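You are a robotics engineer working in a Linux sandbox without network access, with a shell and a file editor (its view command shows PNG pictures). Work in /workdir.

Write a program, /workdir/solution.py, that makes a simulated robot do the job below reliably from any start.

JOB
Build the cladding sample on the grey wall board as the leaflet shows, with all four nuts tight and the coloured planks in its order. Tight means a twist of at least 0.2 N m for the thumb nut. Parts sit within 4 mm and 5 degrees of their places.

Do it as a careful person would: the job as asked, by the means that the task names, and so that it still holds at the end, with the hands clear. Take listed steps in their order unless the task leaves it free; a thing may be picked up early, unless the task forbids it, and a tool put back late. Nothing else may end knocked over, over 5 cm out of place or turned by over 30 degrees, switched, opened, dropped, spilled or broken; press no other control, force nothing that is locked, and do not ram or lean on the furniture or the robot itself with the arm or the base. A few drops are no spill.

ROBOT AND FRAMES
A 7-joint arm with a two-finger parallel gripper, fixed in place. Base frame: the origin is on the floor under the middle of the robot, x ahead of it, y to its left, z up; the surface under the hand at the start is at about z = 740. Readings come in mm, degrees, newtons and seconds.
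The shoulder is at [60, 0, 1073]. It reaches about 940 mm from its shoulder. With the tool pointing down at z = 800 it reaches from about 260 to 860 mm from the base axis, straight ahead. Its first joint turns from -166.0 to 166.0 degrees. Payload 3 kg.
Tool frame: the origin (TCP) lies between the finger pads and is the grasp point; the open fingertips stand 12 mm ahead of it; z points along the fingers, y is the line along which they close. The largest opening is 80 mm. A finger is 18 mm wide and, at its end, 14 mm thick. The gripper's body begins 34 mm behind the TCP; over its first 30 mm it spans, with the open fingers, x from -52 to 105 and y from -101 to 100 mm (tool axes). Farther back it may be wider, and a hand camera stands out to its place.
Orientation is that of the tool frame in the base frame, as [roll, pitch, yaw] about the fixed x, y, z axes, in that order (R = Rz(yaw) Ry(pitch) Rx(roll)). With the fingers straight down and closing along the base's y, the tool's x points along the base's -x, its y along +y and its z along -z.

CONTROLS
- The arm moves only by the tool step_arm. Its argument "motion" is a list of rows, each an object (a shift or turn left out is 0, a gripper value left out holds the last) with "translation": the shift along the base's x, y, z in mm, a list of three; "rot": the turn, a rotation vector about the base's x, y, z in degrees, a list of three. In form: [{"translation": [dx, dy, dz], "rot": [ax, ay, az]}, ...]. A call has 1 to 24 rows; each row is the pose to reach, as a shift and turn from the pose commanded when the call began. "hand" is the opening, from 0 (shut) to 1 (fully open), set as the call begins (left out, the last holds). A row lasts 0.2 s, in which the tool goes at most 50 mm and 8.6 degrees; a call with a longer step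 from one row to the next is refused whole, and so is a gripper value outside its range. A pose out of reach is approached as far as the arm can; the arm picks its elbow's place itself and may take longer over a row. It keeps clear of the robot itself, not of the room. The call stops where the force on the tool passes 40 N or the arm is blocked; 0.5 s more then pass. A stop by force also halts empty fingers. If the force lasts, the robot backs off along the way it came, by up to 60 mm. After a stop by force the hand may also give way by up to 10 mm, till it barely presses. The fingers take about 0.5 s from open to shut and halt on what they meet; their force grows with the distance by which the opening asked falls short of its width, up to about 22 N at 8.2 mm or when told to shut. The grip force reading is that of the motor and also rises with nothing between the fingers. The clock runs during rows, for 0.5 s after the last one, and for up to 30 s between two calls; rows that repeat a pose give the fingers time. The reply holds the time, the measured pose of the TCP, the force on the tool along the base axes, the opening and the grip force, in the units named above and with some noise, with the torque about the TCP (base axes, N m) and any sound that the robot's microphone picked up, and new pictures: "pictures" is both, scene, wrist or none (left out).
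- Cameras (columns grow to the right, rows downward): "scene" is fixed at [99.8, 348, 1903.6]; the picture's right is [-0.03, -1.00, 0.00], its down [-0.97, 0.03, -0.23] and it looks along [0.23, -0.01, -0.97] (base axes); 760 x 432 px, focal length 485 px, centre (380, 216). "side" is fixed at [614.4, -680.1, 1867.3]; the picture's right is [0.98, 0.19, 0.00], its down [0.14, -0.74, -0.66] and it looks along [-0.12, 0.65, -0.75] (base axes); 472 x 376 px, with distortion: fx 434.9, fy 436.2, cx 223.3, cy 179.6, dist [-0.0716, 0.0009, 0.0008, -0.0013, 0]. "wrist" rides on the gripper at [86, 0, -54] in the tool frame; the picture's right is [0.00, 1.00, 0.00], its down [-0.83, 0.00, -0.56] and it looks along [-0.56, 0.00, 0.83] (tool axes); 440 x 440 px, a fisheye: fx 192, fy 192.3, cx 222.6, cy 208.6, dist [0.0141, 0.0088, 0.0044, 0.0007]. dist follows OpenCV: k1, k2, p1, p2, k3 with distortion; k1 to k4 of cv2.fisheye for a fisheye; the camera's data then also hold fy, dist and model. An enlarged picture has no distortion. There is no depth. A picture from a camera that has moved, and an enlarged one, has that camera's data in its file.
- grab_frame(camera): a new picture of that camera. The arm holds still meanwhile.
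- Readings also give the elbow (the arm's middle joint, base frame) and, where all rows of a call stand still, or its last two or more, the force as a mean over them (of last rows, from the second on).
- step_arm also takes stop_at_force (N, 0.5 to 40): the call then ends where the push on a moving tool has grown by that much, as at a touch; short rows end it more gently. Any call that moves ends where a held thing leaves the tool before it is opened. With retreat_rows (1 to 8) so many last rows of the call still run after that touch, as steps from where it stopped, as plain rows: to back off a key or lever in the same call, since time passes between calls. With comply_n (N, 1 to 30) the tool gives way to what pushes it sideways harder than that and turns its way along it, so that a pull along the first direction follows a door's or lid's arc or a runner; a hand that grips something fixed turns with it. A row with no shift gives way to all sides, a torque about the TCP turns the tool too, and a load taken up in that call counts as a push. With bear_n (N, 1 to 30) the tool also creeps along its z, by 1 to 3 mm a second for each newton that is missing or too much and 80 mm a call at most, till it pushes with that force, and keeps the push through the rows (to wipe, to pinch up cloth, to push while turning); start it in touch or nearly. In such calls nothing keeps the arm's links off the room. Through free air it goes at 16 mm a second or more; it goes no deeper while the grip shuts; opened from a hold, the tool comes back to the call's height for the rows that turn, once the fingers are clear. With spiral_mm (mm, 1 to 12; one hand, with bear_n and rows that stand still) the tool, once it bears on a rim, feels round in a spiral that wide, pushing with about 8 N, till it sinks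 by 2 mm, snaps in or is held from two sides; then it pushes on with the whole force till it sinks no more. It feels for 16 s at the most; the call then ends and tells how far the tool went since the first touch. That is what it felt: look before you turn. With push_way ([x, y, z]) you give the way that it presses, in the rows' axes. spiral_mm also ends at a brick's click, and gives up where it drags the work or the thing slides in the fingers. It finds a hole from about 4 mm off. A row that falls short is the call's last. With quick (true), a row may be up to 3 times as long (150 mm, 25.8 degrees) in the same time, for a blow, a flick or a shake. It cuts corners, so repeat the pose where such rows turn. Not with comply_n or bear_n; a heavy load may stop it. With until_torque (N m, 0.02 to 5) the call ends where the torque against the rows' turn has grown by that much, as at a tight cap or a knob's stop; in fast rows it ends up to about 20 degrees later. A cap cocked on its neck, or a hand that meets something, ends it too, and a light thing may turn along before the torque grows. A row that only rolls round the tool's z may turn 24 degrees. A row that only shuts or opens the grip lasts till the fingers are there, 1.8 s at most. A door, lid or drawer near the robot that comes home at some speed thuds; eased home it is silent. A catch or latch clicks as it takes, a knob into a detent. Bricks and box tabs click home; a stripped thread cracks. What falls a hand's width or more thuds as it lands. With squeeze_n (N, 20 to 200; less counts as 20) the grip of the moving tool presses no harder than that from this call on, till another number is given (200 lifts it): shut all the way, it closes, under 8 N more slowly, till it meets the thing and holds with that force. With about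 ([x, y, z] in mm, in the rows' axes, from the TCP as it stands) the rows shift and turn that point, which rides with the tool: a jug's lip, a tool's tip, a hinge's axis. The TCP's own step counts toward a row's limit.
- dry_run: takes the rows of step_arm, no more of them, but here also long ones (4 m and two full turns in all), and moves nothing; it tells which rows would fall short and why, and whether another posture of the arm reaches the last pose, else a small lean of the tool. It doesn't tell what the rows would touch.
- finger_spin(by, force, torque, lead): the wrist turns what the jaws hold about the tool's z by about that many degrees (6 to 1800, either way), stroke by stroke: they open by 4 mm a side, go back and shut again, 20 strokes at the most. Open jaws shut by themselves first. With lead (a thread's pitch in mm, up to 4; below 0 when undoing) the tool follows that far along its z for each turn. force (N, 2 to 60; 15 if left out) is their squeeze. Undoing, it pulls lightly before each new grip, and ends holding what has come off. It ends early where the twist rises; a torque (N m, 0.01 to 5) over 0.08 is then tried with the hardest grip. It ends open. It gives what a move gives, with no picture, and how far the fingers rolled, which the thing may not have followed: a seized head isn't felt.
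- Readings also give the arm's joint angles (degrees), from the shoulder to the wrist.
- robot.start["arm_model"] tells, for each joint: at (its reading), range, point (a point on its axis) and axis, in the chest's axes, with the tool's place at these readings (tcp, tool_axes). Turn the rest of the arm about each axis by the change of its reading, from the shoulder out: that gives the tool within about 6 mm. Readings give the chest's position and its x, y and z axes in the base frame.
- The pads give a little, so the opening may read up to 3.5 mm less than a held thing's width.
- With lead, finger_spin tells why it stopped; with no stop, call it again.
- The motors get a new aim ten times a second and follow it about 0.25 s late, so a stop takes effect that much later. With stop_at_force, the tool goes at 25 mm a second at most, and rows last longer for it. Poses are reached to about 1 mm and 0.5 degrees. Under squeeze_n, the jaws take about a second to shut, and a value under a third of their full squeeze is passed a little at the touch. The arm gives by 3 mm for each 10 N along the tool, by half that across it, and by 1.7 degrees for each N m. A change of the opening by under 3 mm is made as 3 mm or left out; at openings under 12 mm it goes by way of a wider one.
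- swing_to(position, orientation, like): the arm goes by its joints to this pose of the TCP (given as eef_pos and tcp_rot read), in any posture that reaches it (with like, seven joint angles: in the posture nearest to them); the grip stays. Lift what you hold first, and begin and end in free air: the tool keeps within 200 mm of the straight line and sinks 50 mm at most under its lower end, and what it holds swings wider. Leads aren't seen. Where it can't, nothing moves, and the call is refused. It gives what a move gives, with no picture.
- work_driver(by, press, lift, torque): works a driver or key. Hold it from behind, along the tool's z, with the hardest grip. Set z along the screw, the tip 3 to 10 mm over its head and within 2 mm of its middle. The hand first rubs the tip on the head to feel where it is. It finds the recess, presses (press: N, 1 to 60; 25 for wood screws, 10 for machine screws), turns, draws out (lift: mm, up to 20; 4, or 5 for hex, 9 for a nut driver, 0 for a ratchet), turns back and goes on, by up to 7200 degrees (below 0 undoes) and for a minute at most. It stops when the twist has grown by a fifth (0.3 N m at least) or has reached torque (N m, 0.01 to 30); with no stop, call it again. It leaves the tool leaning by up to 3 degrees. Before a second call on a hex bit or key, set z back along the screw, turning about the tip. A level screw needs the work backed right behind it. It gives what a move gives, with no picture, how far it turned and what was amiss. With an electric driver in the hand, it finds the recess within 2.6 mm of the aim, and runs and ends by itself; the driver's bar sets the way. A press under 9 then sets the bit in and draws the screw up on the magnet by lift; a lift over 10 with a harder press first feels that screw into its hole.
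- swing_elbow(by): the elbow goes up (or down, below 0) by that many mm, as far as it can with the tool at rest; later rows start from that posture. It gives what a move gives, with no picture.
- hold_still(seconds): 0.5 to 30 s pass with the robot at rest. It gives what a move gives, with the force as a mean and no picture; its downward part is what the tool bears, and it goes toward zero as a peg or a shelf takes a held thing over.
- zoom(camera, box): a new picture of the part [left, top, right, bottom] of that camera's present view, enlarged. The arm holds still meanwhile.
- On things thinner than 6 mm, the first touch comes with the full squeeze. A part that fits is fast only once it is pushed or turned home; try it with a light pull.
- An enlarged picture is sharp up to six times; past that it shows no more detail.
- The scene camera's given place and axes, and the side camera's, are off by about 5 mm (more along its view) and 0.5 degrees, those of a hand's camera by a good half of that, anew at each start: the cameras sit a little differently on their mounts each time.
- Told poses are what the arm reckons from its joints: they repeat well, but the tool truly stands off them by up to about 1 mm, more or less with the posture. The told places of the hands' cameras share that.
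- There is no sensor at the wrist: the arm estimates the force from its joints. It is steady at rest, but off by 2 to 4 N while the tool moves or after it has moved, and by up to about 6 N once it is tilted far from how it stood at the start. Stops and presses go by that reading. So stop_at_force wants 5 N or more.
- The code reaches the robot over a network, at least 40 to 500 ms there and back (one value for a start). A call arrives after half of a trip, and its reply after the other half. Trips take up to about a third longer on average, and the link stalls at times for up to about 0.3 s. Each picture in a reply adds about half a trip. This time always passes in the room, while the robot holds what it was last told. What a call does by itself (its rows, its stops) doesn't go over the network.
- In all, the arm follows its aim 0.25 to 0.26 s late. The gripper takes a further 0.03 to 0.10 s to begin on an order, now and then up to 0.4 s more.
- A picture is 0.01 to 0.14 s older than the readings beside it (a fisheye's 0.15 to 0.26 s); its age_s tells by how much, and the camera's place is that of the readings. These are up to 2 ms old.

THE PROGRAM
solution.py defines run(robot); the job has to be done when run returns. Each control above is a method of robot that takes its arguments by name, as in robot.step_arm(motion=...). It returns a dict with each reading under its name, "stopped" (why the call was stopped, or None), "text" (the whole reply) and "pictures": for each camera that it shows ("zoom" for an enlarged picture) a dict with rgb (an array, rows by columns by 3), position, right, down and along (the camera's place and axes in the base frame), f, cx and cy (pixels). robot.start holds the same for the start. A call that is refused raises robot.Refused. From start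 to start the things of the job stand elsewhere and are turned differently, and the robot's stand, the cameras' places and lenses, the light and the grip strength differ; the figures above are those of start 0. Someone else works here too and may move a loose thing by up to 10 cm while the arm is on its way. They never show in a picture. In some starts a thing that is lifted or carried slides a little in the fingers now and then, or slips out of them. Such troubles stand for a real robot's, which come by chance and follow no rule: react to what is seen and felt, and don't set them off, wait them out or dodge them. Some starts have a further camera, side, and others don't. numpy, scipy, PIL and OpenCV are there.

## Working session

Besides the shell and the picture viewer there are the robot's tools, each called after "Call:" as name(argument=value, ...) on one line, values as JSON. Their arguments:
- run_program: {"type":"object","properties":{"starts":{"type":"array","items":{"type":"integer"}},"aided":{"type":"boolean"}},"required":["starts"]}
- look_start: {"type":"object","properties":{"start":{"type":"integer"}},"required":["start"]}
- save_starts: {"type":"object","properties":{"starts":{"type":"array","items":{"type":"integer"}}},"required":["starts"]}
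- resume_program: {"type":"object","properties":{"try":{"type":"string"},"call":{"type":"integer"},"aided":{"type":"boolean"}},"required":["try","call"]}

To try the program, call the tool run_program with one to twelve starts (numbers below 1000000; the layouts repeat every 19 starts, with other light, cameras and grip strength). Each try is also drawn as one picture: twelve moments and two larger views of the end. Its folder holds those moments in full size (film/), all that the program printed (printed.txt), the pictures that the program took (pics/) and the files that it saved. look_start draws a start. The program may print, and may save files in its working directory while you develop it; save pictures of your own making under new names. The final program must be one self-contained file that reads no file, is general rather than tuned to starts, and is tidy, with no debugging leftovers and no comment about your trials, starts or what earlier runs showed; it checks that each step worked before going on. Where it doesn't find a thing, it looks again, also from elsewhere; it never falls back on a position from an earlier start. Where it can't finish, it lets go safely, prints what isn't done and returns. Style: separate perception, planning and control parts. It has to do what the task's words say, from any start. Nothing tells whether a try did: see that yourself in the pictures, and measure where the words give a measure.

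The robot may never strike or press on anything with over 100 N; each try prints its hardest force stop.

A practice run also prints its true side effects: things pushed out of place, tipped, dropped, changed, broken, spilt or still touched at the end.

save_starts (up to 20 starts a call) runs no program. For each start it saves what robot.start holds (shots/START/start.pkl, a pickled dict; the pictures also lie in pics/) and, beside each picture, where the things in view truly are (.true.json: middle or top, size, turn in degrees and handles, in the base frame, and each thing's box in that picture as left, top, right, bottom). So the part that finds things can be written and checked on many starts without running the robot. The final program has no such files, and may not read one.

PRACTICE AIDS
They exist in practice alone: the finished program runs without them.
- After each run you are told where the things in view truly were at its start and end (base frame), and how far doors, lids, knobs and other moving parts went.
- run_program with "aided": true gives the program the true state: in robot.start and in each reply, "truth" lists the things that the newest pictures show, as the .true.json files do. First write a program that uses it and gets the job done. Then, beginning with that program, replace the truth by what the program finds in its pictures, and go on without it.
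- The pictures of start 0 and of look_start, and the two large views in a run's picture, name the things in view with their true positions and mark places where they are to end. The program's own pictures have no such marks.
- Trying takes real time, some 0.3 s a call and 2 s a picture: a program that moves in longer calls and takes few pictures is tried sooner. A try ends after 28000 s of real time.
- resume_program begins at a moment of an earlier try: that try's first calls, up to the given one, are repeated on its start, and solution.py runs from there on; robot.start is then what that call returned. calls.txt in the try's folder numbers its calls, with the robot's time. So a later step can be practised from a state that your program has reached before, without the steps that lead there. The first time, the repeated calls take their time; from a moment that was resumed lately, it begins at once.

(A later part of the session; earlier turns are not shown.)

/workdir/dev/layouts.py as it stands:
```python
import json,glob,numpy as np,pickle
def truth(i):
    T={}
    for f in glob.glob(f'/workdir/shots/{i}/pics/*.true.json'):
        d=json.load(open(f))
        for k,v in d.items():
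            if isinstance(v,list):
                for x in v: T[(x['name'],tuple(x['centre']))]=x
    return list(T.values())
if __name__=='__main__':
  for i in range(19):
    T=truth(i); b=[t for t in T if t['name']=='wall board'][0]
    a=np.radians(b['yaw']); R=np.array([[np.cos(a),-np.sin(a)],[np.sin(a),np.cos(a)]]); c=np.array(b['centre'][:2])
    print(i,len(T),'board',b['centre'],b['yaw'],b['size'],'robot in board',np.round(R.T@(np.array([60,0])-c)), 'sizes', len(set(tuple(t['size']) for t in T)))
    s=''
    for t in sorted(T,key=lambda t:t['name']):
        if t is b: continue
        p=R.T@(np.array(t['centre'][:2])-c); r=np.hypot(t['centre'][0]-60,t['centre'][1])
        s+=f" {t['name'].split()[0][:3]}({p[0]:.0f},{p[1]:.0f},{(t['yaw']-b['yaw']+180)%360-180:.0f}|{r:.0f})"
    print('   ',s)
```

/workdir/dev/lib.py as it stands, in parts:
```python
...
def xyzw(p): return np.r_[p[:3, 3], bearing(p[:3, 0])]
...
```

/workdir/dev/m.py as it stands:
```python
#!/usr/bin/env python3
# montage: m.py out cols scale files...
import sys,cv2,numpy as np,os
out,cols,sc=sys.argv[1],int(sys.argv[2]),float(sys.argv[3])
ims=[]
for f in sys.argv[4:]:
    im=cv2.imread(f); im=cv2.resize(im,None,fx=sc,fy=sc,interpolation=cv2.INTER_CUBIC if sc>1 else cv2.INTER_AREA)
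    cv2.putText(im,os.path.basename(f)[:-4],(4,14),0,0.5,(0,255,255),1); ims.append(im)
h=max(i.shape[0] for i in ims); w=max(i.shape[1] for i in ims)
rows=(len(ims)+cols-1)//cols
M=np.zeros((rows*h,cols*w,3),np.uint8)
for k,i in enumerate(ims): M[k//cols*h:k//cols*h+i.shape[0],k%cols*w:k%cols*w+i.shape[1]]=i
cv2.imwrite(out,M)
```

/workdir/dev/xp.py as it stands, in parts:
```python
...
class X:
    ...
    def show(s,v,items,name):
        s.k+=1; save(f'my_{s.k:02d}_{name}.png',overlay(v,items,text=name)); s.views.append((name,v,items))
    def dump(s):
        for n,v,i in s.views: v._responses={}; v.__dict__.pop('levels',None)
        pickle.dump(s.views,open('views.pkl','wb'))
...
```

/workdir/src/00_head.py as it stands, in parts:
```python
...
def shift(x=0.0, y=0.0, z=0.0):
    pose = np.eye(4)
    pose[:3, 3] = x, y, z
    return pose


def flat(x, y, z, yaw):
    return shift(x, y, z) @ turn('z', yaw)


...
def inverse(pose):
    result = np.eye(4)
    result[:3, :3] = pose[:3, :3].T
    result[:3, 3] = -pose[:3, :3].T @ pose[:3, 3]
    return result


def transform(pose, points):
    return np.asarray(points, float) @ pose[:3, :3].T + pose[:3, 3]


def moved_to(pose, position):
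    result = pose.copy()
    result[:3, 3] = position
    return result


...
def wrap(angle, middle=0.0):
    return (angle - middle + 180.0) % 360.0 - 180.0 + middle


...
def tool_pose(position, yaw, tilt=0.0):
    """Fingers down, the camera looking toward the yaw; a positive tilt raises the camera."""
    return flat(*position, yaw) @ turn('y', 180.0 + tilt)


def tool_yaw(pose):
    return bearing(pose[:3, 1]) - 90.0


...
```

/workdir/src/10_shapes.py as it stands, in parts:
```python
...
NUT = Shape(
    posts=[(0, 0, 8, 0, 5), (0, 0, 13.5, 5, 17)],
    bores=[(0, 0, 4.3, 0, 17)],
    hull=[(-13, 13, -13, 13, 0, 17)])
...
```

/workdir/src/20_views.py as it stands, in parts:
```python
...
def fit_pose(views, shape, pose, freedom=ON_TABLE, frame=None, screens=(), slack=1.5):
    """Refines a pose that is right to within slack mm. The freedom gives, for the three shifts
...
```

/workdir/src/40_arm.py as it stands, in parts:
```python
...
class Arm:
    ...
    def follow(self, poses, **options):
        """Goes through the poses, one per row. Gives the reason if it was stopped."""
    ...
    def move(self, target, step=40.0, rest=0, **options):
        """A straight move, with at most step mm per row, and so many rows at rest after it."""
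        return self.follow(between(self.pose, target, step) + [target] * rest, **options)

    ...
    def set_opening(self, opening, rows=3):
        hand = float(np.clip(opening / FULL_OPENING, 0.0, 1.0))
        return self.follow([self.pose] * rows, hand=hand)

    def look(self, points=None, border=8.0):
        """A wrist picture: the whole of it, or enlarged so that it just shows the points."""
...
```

View /workdir/pics/a.png

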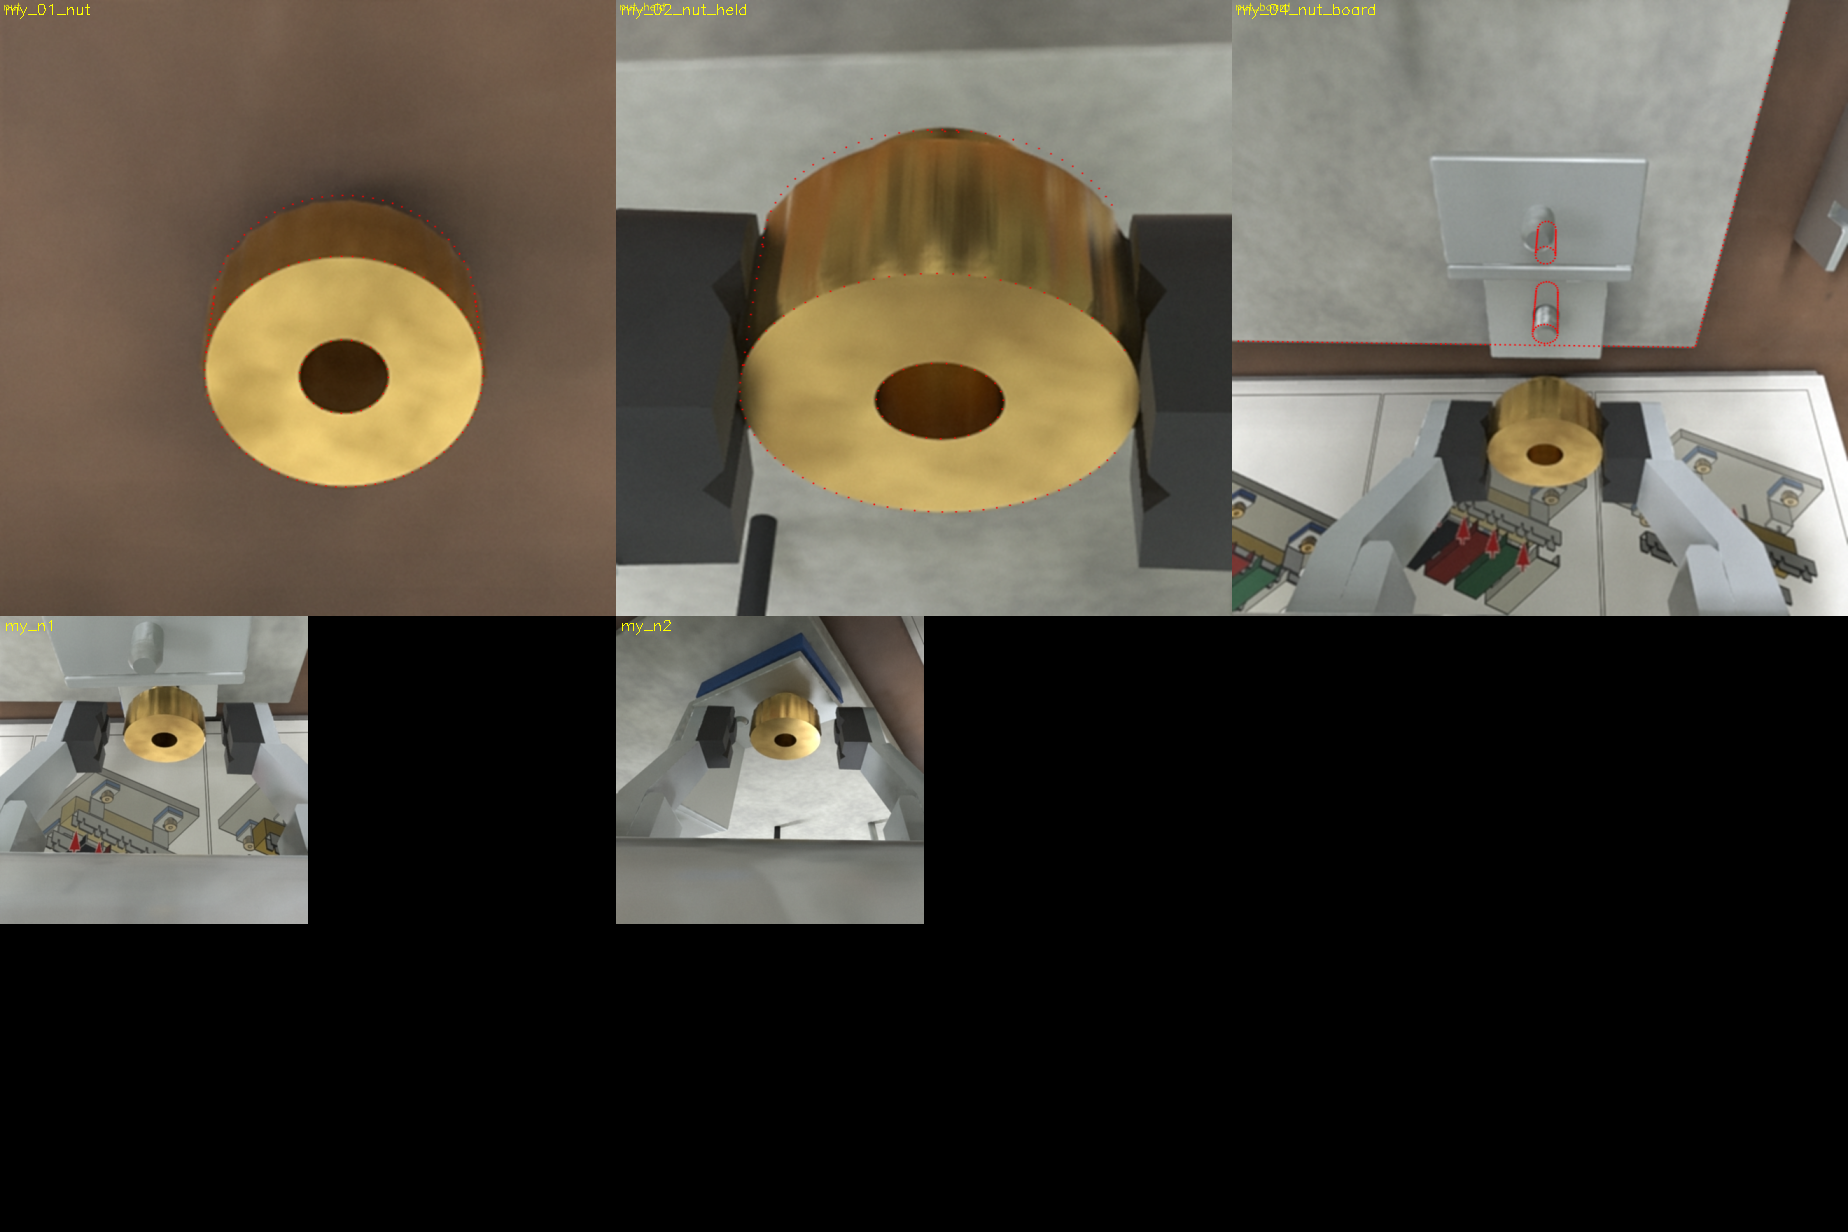

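View /workdir/runs/013_start16/film.png

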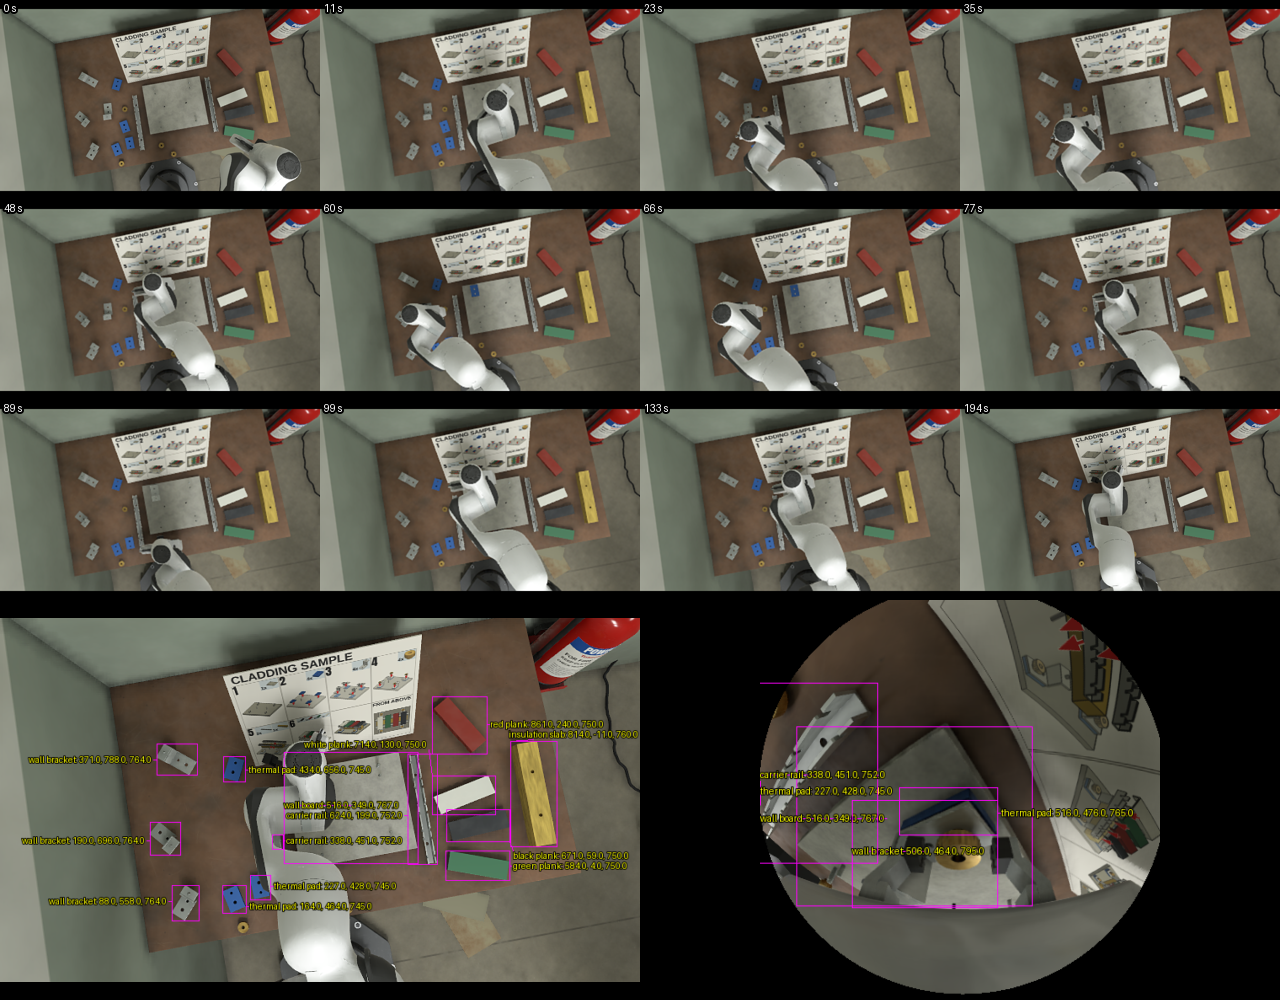

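```bash
cd /workdir; sed -i 's/posts=\[(0, 0, 8, 0, 5), (0, 0, 13.5, 5, 17)\]/posts=[(0, 0, 8, 0, 6), (0, 0, 13.5, 6, 17)]/' src/10_shapes.py; cat > solution.py <<'E'
import sys; sys.path.insert(0,'/workdir/dev')
from xp import *
def run(robot):
    st=pickle.load(open('/workdir/dev/state.pkl','rb'))
    x=X(robot,16) if 'wrist' in robot.start['pictures'] else None
    if x is None:
        robot.start['pictures']=robot.grab_frame(camera='wrist')['pictures']; x=X(robot,16)
    a=x.a; a.mount,a.told_mount,x.board=st
    try:
        base=a.pose.copy(); yaw=tool_yaw(base); p=base[:3,3].copy(); z0=p[2]
        nut=moved_to(flat(0,0,0,0),p-[0,0,17.5])
        def at(ang,z): return tool_pose((p[0],p[1],z),yaw+ang)
        def rows(a0,a1,z0,z1,step):
            n=int(np.ceil(abs(a1-a0)/step)); return [at(a0+(a1-a0)*i/n,z0+(z1-z0)*i/n) for i in range(1,n+1)]
        z=z0; t0=time.time()
        a.follow(rows(0,50,z,z-1,8))
        z-=1
        for k in range(40):
            st=a.follow(rows(50,-50,z,z-.35,8),until_torque=0.3); z-=.35
            ang=wrap(tool_yaw(a.pose)-yaw)
            print(k,a.reply['time'],'ang',round(ang,1),'dp',a.pose[:3,3]-p,'F',a.force,'T',a.torque,a.reply.get('sound'),st and st[:70])
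            a.set_opening(33,rows=2)
            a.follow(rows(ang,50,z,z,8)+[at(50,z)])
            if k%5==0 or st:
                v=a.look(transform(nut,NUT.corners*1.5)); f=fit_pose([v],NUT,nut,(1,1,3,0,0,0),slack=2); nut=f.pose
                print('   nut',nut[:3,3]-p,round(f.support,2),round(nut[2,3],2)); x.show(v,[(NUT,nut)],'n')
                z=nut[2,3]+18
            if st: 
                cnt=globals().get('cnt',0)+1; globals()['cnt']=cnt
                if cnt>=3: break
            a.set_opening(0,rows=3)
        print(time.time()-t0)
        a.move(shift(0,0,80)@a.pose)
    finally: x.dump()
E
```

```text
(no output)
```

Call:
resume_program(try="013_start16", call=93)

```text
start 16: the program ran to its end; ended at 366 s after 122 calls; force stops 0; side effects: none; picture: runs/014_start16/film.png
truly, at the start (base frame, mm): wall board middle [517.0, 349.0, 767.0], turned -45.0 degrees; thermal pad middle [227.0, 428.0, 745.0], turned -43.0 degrees; wall bracket middle [88.0, 558.0, 764.0], turned 94.0 degrees; thermal pad middle [164.0, 464.0, 745.0], turned 148.0 degrees; wall bracket middle [295.0, 613.0, 764.0], turned -48.0 degrees; thermal pad middle [280.0, 497.0, 745.0], turned -35.0 degrees; wall bracket middle [190.0, 696.0, 764.0], turned -4.0 degrees; thermal pad middle [434.0, 656.0, 745.0], turned 109.0 degrees; wall bracket middle [371.0, 788.0, 764.0], turned -174.0 degrees; insulation slab middle [814.0, -11.0, 760.0], turned 43.0 degrees; carrier rail middle [338.0, 451.0, 752.0], turned 44.0 degrees; carrier rail middle [624.0, 199.0, 752.0], turned 43.0 degrees; white plank middle [714.0, 130.0, 750.0], turned -34.0 degrees; green plank middle [584.0, 4.0, 750.0], turned -65.0 degrees; red plank middle [861.0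, 240.0, 750.0], turned -105.0 degrees; black plank middle [671.0, 59.0, 750.0], turned -42.0 degrees
truly, at the end (base frame, mm): wall board middle [517.0, 349.0, 767.0], turned -45.0 degrees; thermal pad middle [227.0, 428.0, 745.0], turned -43.0 degrees; wall bracket middle [88.0, 558.0, 764.0], turned 94.0 degrees; thermal pad middle [164.0, 464.0, 745.0], turned 148.0 degrees; wall bracket middle [508.0, 465.0, 794.0], turned -44.0 degrees; thermal pad middle [517.0, 475.0, 765.0], turned -46.0 degrees; wall bracket middle [190.0, 696.0, 764.0], turned -4.0 degrees; thermal pad middle [434.0, 656.0, 745.0], turned 109.0 degrees; wall bracket middle [371.0, 788.0, 764.0], turned -174.0 degrees; insulation slab middle [814.0, -11.0, 760.0], turned 43.0 degrees; carrier rail middle [338.0, 451.0, 752.0], turned 44.0 degrees; carrier rail middle [624.0, 199.0, 752.0], turned 43.0 degrees; white plank middle [714.0, 130.0, 750.0], turned -34.0 degrees; green plank middle [584.0, 4.0, 750.0], turned -65.0 degrees; red plank middle [861.0, 240.0, 750.0], turned -105.0 degrees; black plank middle [671.0, 59.0, 750.0], turned -42.0 degrees
 None
   nut [  2.31   3.16 -22.45] 0.85 779.05
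6 169.7 ang -50.0 dp [-0.9  1.8 -3.7] F [-0.4  2.6  0.5] T [-0.21 -0.06  0.03] None None
7 178.7 ang -50.2 dp [-1.3  1.3 -5. ] F [-1.3  4.  -1.3] T [-0.14 -0.19  0.04] None None
8 188.1 ang -50.3 dp [-0.9  1.4 -5.3] F [-1.4  3.  -0.1] T [-0.1  -0.13 -0.03] None None
9 197.9 ang -50.1 dp [-1.6  1.5 -6.1] F [-2.4  2.1 -0.5] T [0.03 0.04 0.01] None None
10 206.9 ang -50.2 dp [-1.5  1.4 -6.1] F [-1.   4.3 -1.2] T [-0.19 -0.09  0.01] None None
   nut [  0.48   3.97 -24.09] 0.9 777.41
11 216.3 ang -49.9 dp [-0.9  1.4 -6.3] F [-6.4  1.8  0.3] T [-0.2  -0.33  0.02] None None
12 225.8 ang -49.6 dp [-1.9  1.5 -7.1] F [-6.6  2.4 -1.1] T [-0.12 -0.06  0.06] None None
13 236.1 ang -49.9 dp [-0.9  1.6 -6.7] F [-2.7  4.8 -0.5] T [-0.26 -0.14 -0.09] None None
14 245.5 ang -50.1 dp [-0.9  1.6 -7.8] F [ 0.1  1.8 -2.8] T [ 0.16 -0.04  0.1 ] None None
15 254.9 ang -50.0 dp [-1.8  1.5 -7.3] F [-1.9  4.5  2.5] T [-0.16 -0.15  0.06] None None
   nut [  1.93   3.31 -25.57] 0.84 775.93
16 264.5 ang -50.0 dp [-2.4  1.7 -9.3] F [-3.8  5.4 -5.1] T [-0.18 -0.13  0.08] None None
17 274.1 ang -49.7 dp [-1.5  1.9 -6.6] F [-6.1  2.5  3.3] T [-0.13 -0.11 -0.03] None None
18 284.6 ang -49.9 dp [ -1.9   1.7 -10. ] F [-3.3  2.1 -1.1] T [ 0.18 -0.3   0.01] None None
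19 294.9 ang -49.8 dp [ 0.2  1.7 -8. ] F [1.3 4.5 0.1] T [-0.17 -0.2  -0.01] None None
20 304.2 ang -49.6 dp [ -2.5   1.6 -10.2] F [-3.3  3.4 -1.1] T [-0.07 -0.12  0.03] None None
   nut [  1.19   3.2  -27.08] 0.85 774.42
21 313.8 ang -49.7 dp [-2.2  1.6 -9.5] F [-6.   3.6 -1. ] T [ 0.   -0.27  0.12] None None
22 323.2 ang -49.9 dp [-1.4  2.  -9.9] F [-3.5  2.  -0.2] T [-0.17 -0.05  0.16] None None
23 332.6 ang -49.6 dp [ -1.6   2.1 -10.4] F [-0.1  5.5  0.4] T [-0.24 -0.18  0.06] None None
24 340.4 ang 32.4 dp [ 0.6 -1.8 -9.7] F [ 2.1  1.5 -1.5] T [-0.14  0.08 -0.15] None stopped in row 3: the torque grew by the amount asked; the commanded p
   nut [  2.49   3.22 -28.11] 0.9 773.39
25 345.7 ang 33.0 dp [  0.3  -0.9 -10.3] F [ 0.1  1.2 -0.4] T [-0.27  0.08 -0.11] None stopped in row 3: the torque grew by the amount asked; the commanded p
   nut [  1.79   3.26 -28.25] 0.88 773.25
26 354.3 ang -50.1 dp [  0.    1.3 -10.4] F [-1.4  5.3 -0.1] T [-0.34 -0.07  0.02] None None
27 362.4 ang 30.5 dp [ -0.6  -0.1 -10.6] F [-2.   1.3 -0.9] T [-0.23 -0.14  0.04] None stopped in row 3: the torque grew by the amount asked; the commanded p
   nut [  0.66   3.13 -28.07] 0.86 773.43
466.20292019844055
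```

```bash
cd /workdir; cut -c1-170 runs/014*/printed.txt
```

```text
0 112.6 ang -50.3 dp [-1.3  1.3 -2.7] F [-3.   4.1 -0.7] T [-0.04 -0.3   0.06] None None
   nut [  0.72   3.14 -20.59] 0.86 780.91
1 121.9 ang -49.5 dp [-0.3  1.  -1.9] F [-2.2  2.4 -0.2] T [-0.09 -0.04 -0.01] None None
2 131.3 ang -50.0 dp [-1.5  1.2 -2.9] F [-2.1  2.4  0.2] T [-0.04  0.1  -0.05] None None
3 140.6 ang -49.7 dp [-1.9  1.5 -4.2] F [-4.4  3.2 -1.1] T [-0.23  0.13  0.05] None None
4 149.8 ang -50.3 dp [-0.9  1.5 -3.5] F [-2.1  5.1 -0.1] T [-0.21 -0.04  0.03] None None
5 159.3 ang -50.1 dp [-2.   1.6 -4.7] F [-3.4  3.5 -0.4] T [-0.14 -0.18 -0.09] None None
   nut [  2.31   3.16 -22.45] 0.85 779.05
6 169.7 ang -50.0 dp [-0.9  1.8 -3.7] F [-0.4  2.6  0.5] T [-0.21 -0.06  0.03] None None
7 178.7 ang -50.2 dp [-1.3  1.3 -5. ] F [-1.3  4.  -1.3] T [-0.14 -0.19  0.04] None None
8 188.1 ang -50.3 dp [-0.9  1.4 -5.3] F [-1.4  3.  -0.1] T [-0.1  -0.13 -0.03] None None
9 197.9 ang -50.1 dp [-1.6  1.5 -6.1] F [-2.4  2.1 -0.5] T [0.03 0.04 0.01] None None
10 206.9 ang -50.2 dp [-1.5  1.4 -6.1] F [-1.   4.3 -1.2] T [-0.19 -0.09  0.01] None None
   nut [  0.48   3.97 -24.09] 0.9 777.41
11 216.3 ang -49.9 dp [-0.9  1.4 -6.3] F [-6.4  1.8  0.3] T [-0.2  -0.33  0.02] None None
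12 225.8 ang -49.6 dp [-1.9  1.5 -7.1] F [-6.6  2.4 -1.1] T [-0.12 -0.06  0.06] None None
13 236.1 ang -49.9 dp [-0.9  1.6 -6.7] F [-2.7  4.8 -0.5] T [-0.26 -0.14 -0.09] None None
14 245.5 ang -50.1 dp [-0.9  1.6 -7.8] F [ 0.1  1.8 -2.8] T [ 0.16 -0.04  0.1 ] None None
15 254.9 ang -50.0 dp [-1.8  1.5 -7.3] F [-1.9  4.5  2.5] T [-0.16 -0.15  0.06] None None
   nut [  1.93   3.31 -25.57] 0.84 775.93
16 264.5 ang -50.0 dp [-2.4  1.7 -9.3] F [-3.8  5.4 -5.1] T [-0.18 -0.13  0.08] None None
17 274.1 ang -49.7 dp [-1.5  1.9 -6.6] F [-6.1  2.5  3.3] T [-0.13 -0.11 -0.03] None None
18 284.6 ang -49.9 dp [ -1.9   1.7 -10. ] F [-3.3  2.1 -1.1] T [ 0.18 -0.3   0.01] None None
19 294.9 ang -49.8 dp [ 0.2  1.7 -8. ] F [1.3 4.5 0.1] T [-0.17 -0.2  -0.01] None None
20 304.2 ang -49.6 dp [ -2.5   1.6 -10.2] F [-3.3  3.4 -1.1] T [-0.07 -0.12  0.03] None None
   nut [  1.19   3.2  -27.08] 0.85 774.42
21 313.8 ang -49.7 dp [-2.2  1.6 -9.5] F [-6.   3.6 -1. ] T [ 0.   -0.27  0.12] None None
22 323.2 ang -49.9 dp [-1.4  2.  -9.9] F [-3.5  2.  -0.2] T [-0.17 -0.05  0.16] None None
23 332.6 ang -49.6 dp [ -1.6   2.1 -10.4] F [-0.1  5.5  0.4] T [-0.24 -0.18  0.06] None None
24 340.4 ang 32.4 dp [ 0.6 -1.8 -9.7] F [ 2.1  1.5 -1.5] T [-0.14  0.08 -0.15] None stopped in row 3: the torque grew by the amount asked; the commanded p
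   nut [  2.49   3.22 -28.11] 0.9 773.39
25 345.7 ang 33.0 dp [  0.3  -0.9 -10.3] F [ 0.1  1.2 -0.4] T [-0.27  0.08 -0.11] None stopped in row 3: the torque grew by the amount asked; the commanded p
   nut [  1.79   3.26 -28.25] 0.88 773.25
26 354.3 ang -50.1 dp [  0.    1.3 -10.4] F [-1.4  5.3 -0.1] T [-0.34 -0.07  0.02] None None
27 362.4 ang 30.5 dp [ -0.6  -0.1 -10.6] F [-2.   1.3 -0.9] T [-0.23 -0.14  0.04] None stopped in row 3: the torque grew by the amount asked; the commanded p
   nut [  0.66   3.13 -28.07] 0.86 773.43
466.20292019844055
```

```bash
cd /workdir; cat > dev/t2.py <<'E'
import sys; sys.path.insert(0,'/workdir/dev')
from lib import *
mount,told,board=pickle.load(open('dev/state.pkl','rb'))
for d in ('012','013','014'):
    for n,v,items in pickle.load(open(_g.glob(f'runs/{d}*/views.pkl')[0] if 0 else __import__('glob').glob(f'runs/{d}*/views.pkl')[0],'rb')):
        r=inverse(v.tool)@items[0][1]; b=inverse(board)@items[0][1]
        print(d,n,'in tool',r[:3,3],'in board',xyzw(b),'tool in board',xyzw(inverse(board)@v.tool))
E
python3 dev/t2.py; cd runs/014*; python3 ../../dev/m.py ../../pics/a.png 3 0.6 my_01* my_03* my_08*
```

```text
012 pad in tool [-1.51  0.48 84.34] in board [-271.67  -63.43  -20.     10.62] tool in board [-270.84  -64.84   64.34  -79.37]
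012 pad_held in tool [-0.39  0.8  14.09] in board [-271.82  -63.41   85.9    10.66] tool in board [-270.95  -63.67   99.99  -79.39]
012 pad_over in tool [-0.39  0.82 14.07] in board [-88.74  89.38  49.43   0.11] tool in board [-87.98  88.93  63.5  -89.97]
012 pad_board in tool [ 89.38 -88.24  63.52] in board [ 0.48 -0.11  0.   -0.02] tool in board [-88.13  88.92  63.49 -89.96]
012 pad_placed in tool [ 0.3   0.79 83.68] in board [-88.99  88.81   0.    -0.19] tool in board [-88.2   88.54  83.68 -90.22]
012 brk in tool [-18.86   0.17 103.1 ] in board [-343.82   28.03  -20.     -2.97] tool in board [-343.8     9.15   83.09  -92.61]
012 brk_held in tool [-19.74   1.09  33.23] in board [-343.95   29.3    66.71   -2.52] tool in board [-344.07    9.49   99.92  -93.12]
012 brk_over in tool [-19.73   0.93  33.61] in board [-89.89  75.67  48.96  -0.14] tool in board [-89.21  56.16  82.71 -90.61]
012 brk_board in tool [ 54.71 -90.65  83.21] in board [ 1.03 -0.01  0.   -0.02] tool in board [-89.14  56.24  82.71 -90.61]
012 brk_placed in tool [-19.14   1.51 100.39] in board [-88.93  75.44  10.     0.01] tool in board [-87.23  56.   110.33 -90.61]
013 nut in tool [-1.51  2.33 87.48] in board [-104.15 -188.52  -20.     87.16] tool in board [-101.37 -189.68   67.47  -89.51]
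013 nut_held in tool [-0.93  0.71 18.16] in board [-104.14 -187.19   81.45   87.23] tool in board [-103.39 -188.27   99.61  -92.82]
013 nut_over in tool [-0.95  0.71 18.17] in board [-89.89  98.33  48.97  90.48] tool in board [-89.13  97.19  67.13 -89.56]
013 nut_board in tool [ 99.29 -89.71  65.96] in board [ 1.26 -0.77  0.   -0.06] tool in board [-89.05  97.12  67.23 -89.57]
014 n in tool [-2.93  0.88 19.3 ] in board [-89.58  98.96  20.91  45.22] tool in board [-86.81  97.69  40.21 -40.52]
014 n in tool [-4.44  1.95 19.13] in board [-88.48 100.1   19.05  45.22] tool in board [-83.72  98.74  38.15 -40.02]
014 n in tool [-4.91  1.96 18.14] in board [-90.33  99.38  17.41  45.22] tool in board [-85.29  97.73  35.54 -39.96]
014 n in tool [-4.29  1.08 16.07] in board [-88.85  99.94  15.93  45.22] tool in board [-84.92  97.93  32.01 -40.1 ]
014 n in tool [-4.31  2.21 18.26] in board [-89.29  99.34  14.42  45.22] tool in board [-84.42  98.2   32.64 -40.41]
014 n in tool [-2.39 -0.81 17.24] in board [-88.39 100.27  13.39  45.22] tool in board [-87.09  98.13  30.63 -40.32]
014 n in tool [-2.32 -0.52 17.83] in board [-88.91  99.81  13.25  45.22] tool in board [-87.49  97.87  31.08 -40.23]
014 n in tool [-2.62  1.27 17.47] in board [-89.61  98.92  13.43  45.22] tool in board [-86.81  98.21  30.9  -39.95]
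```

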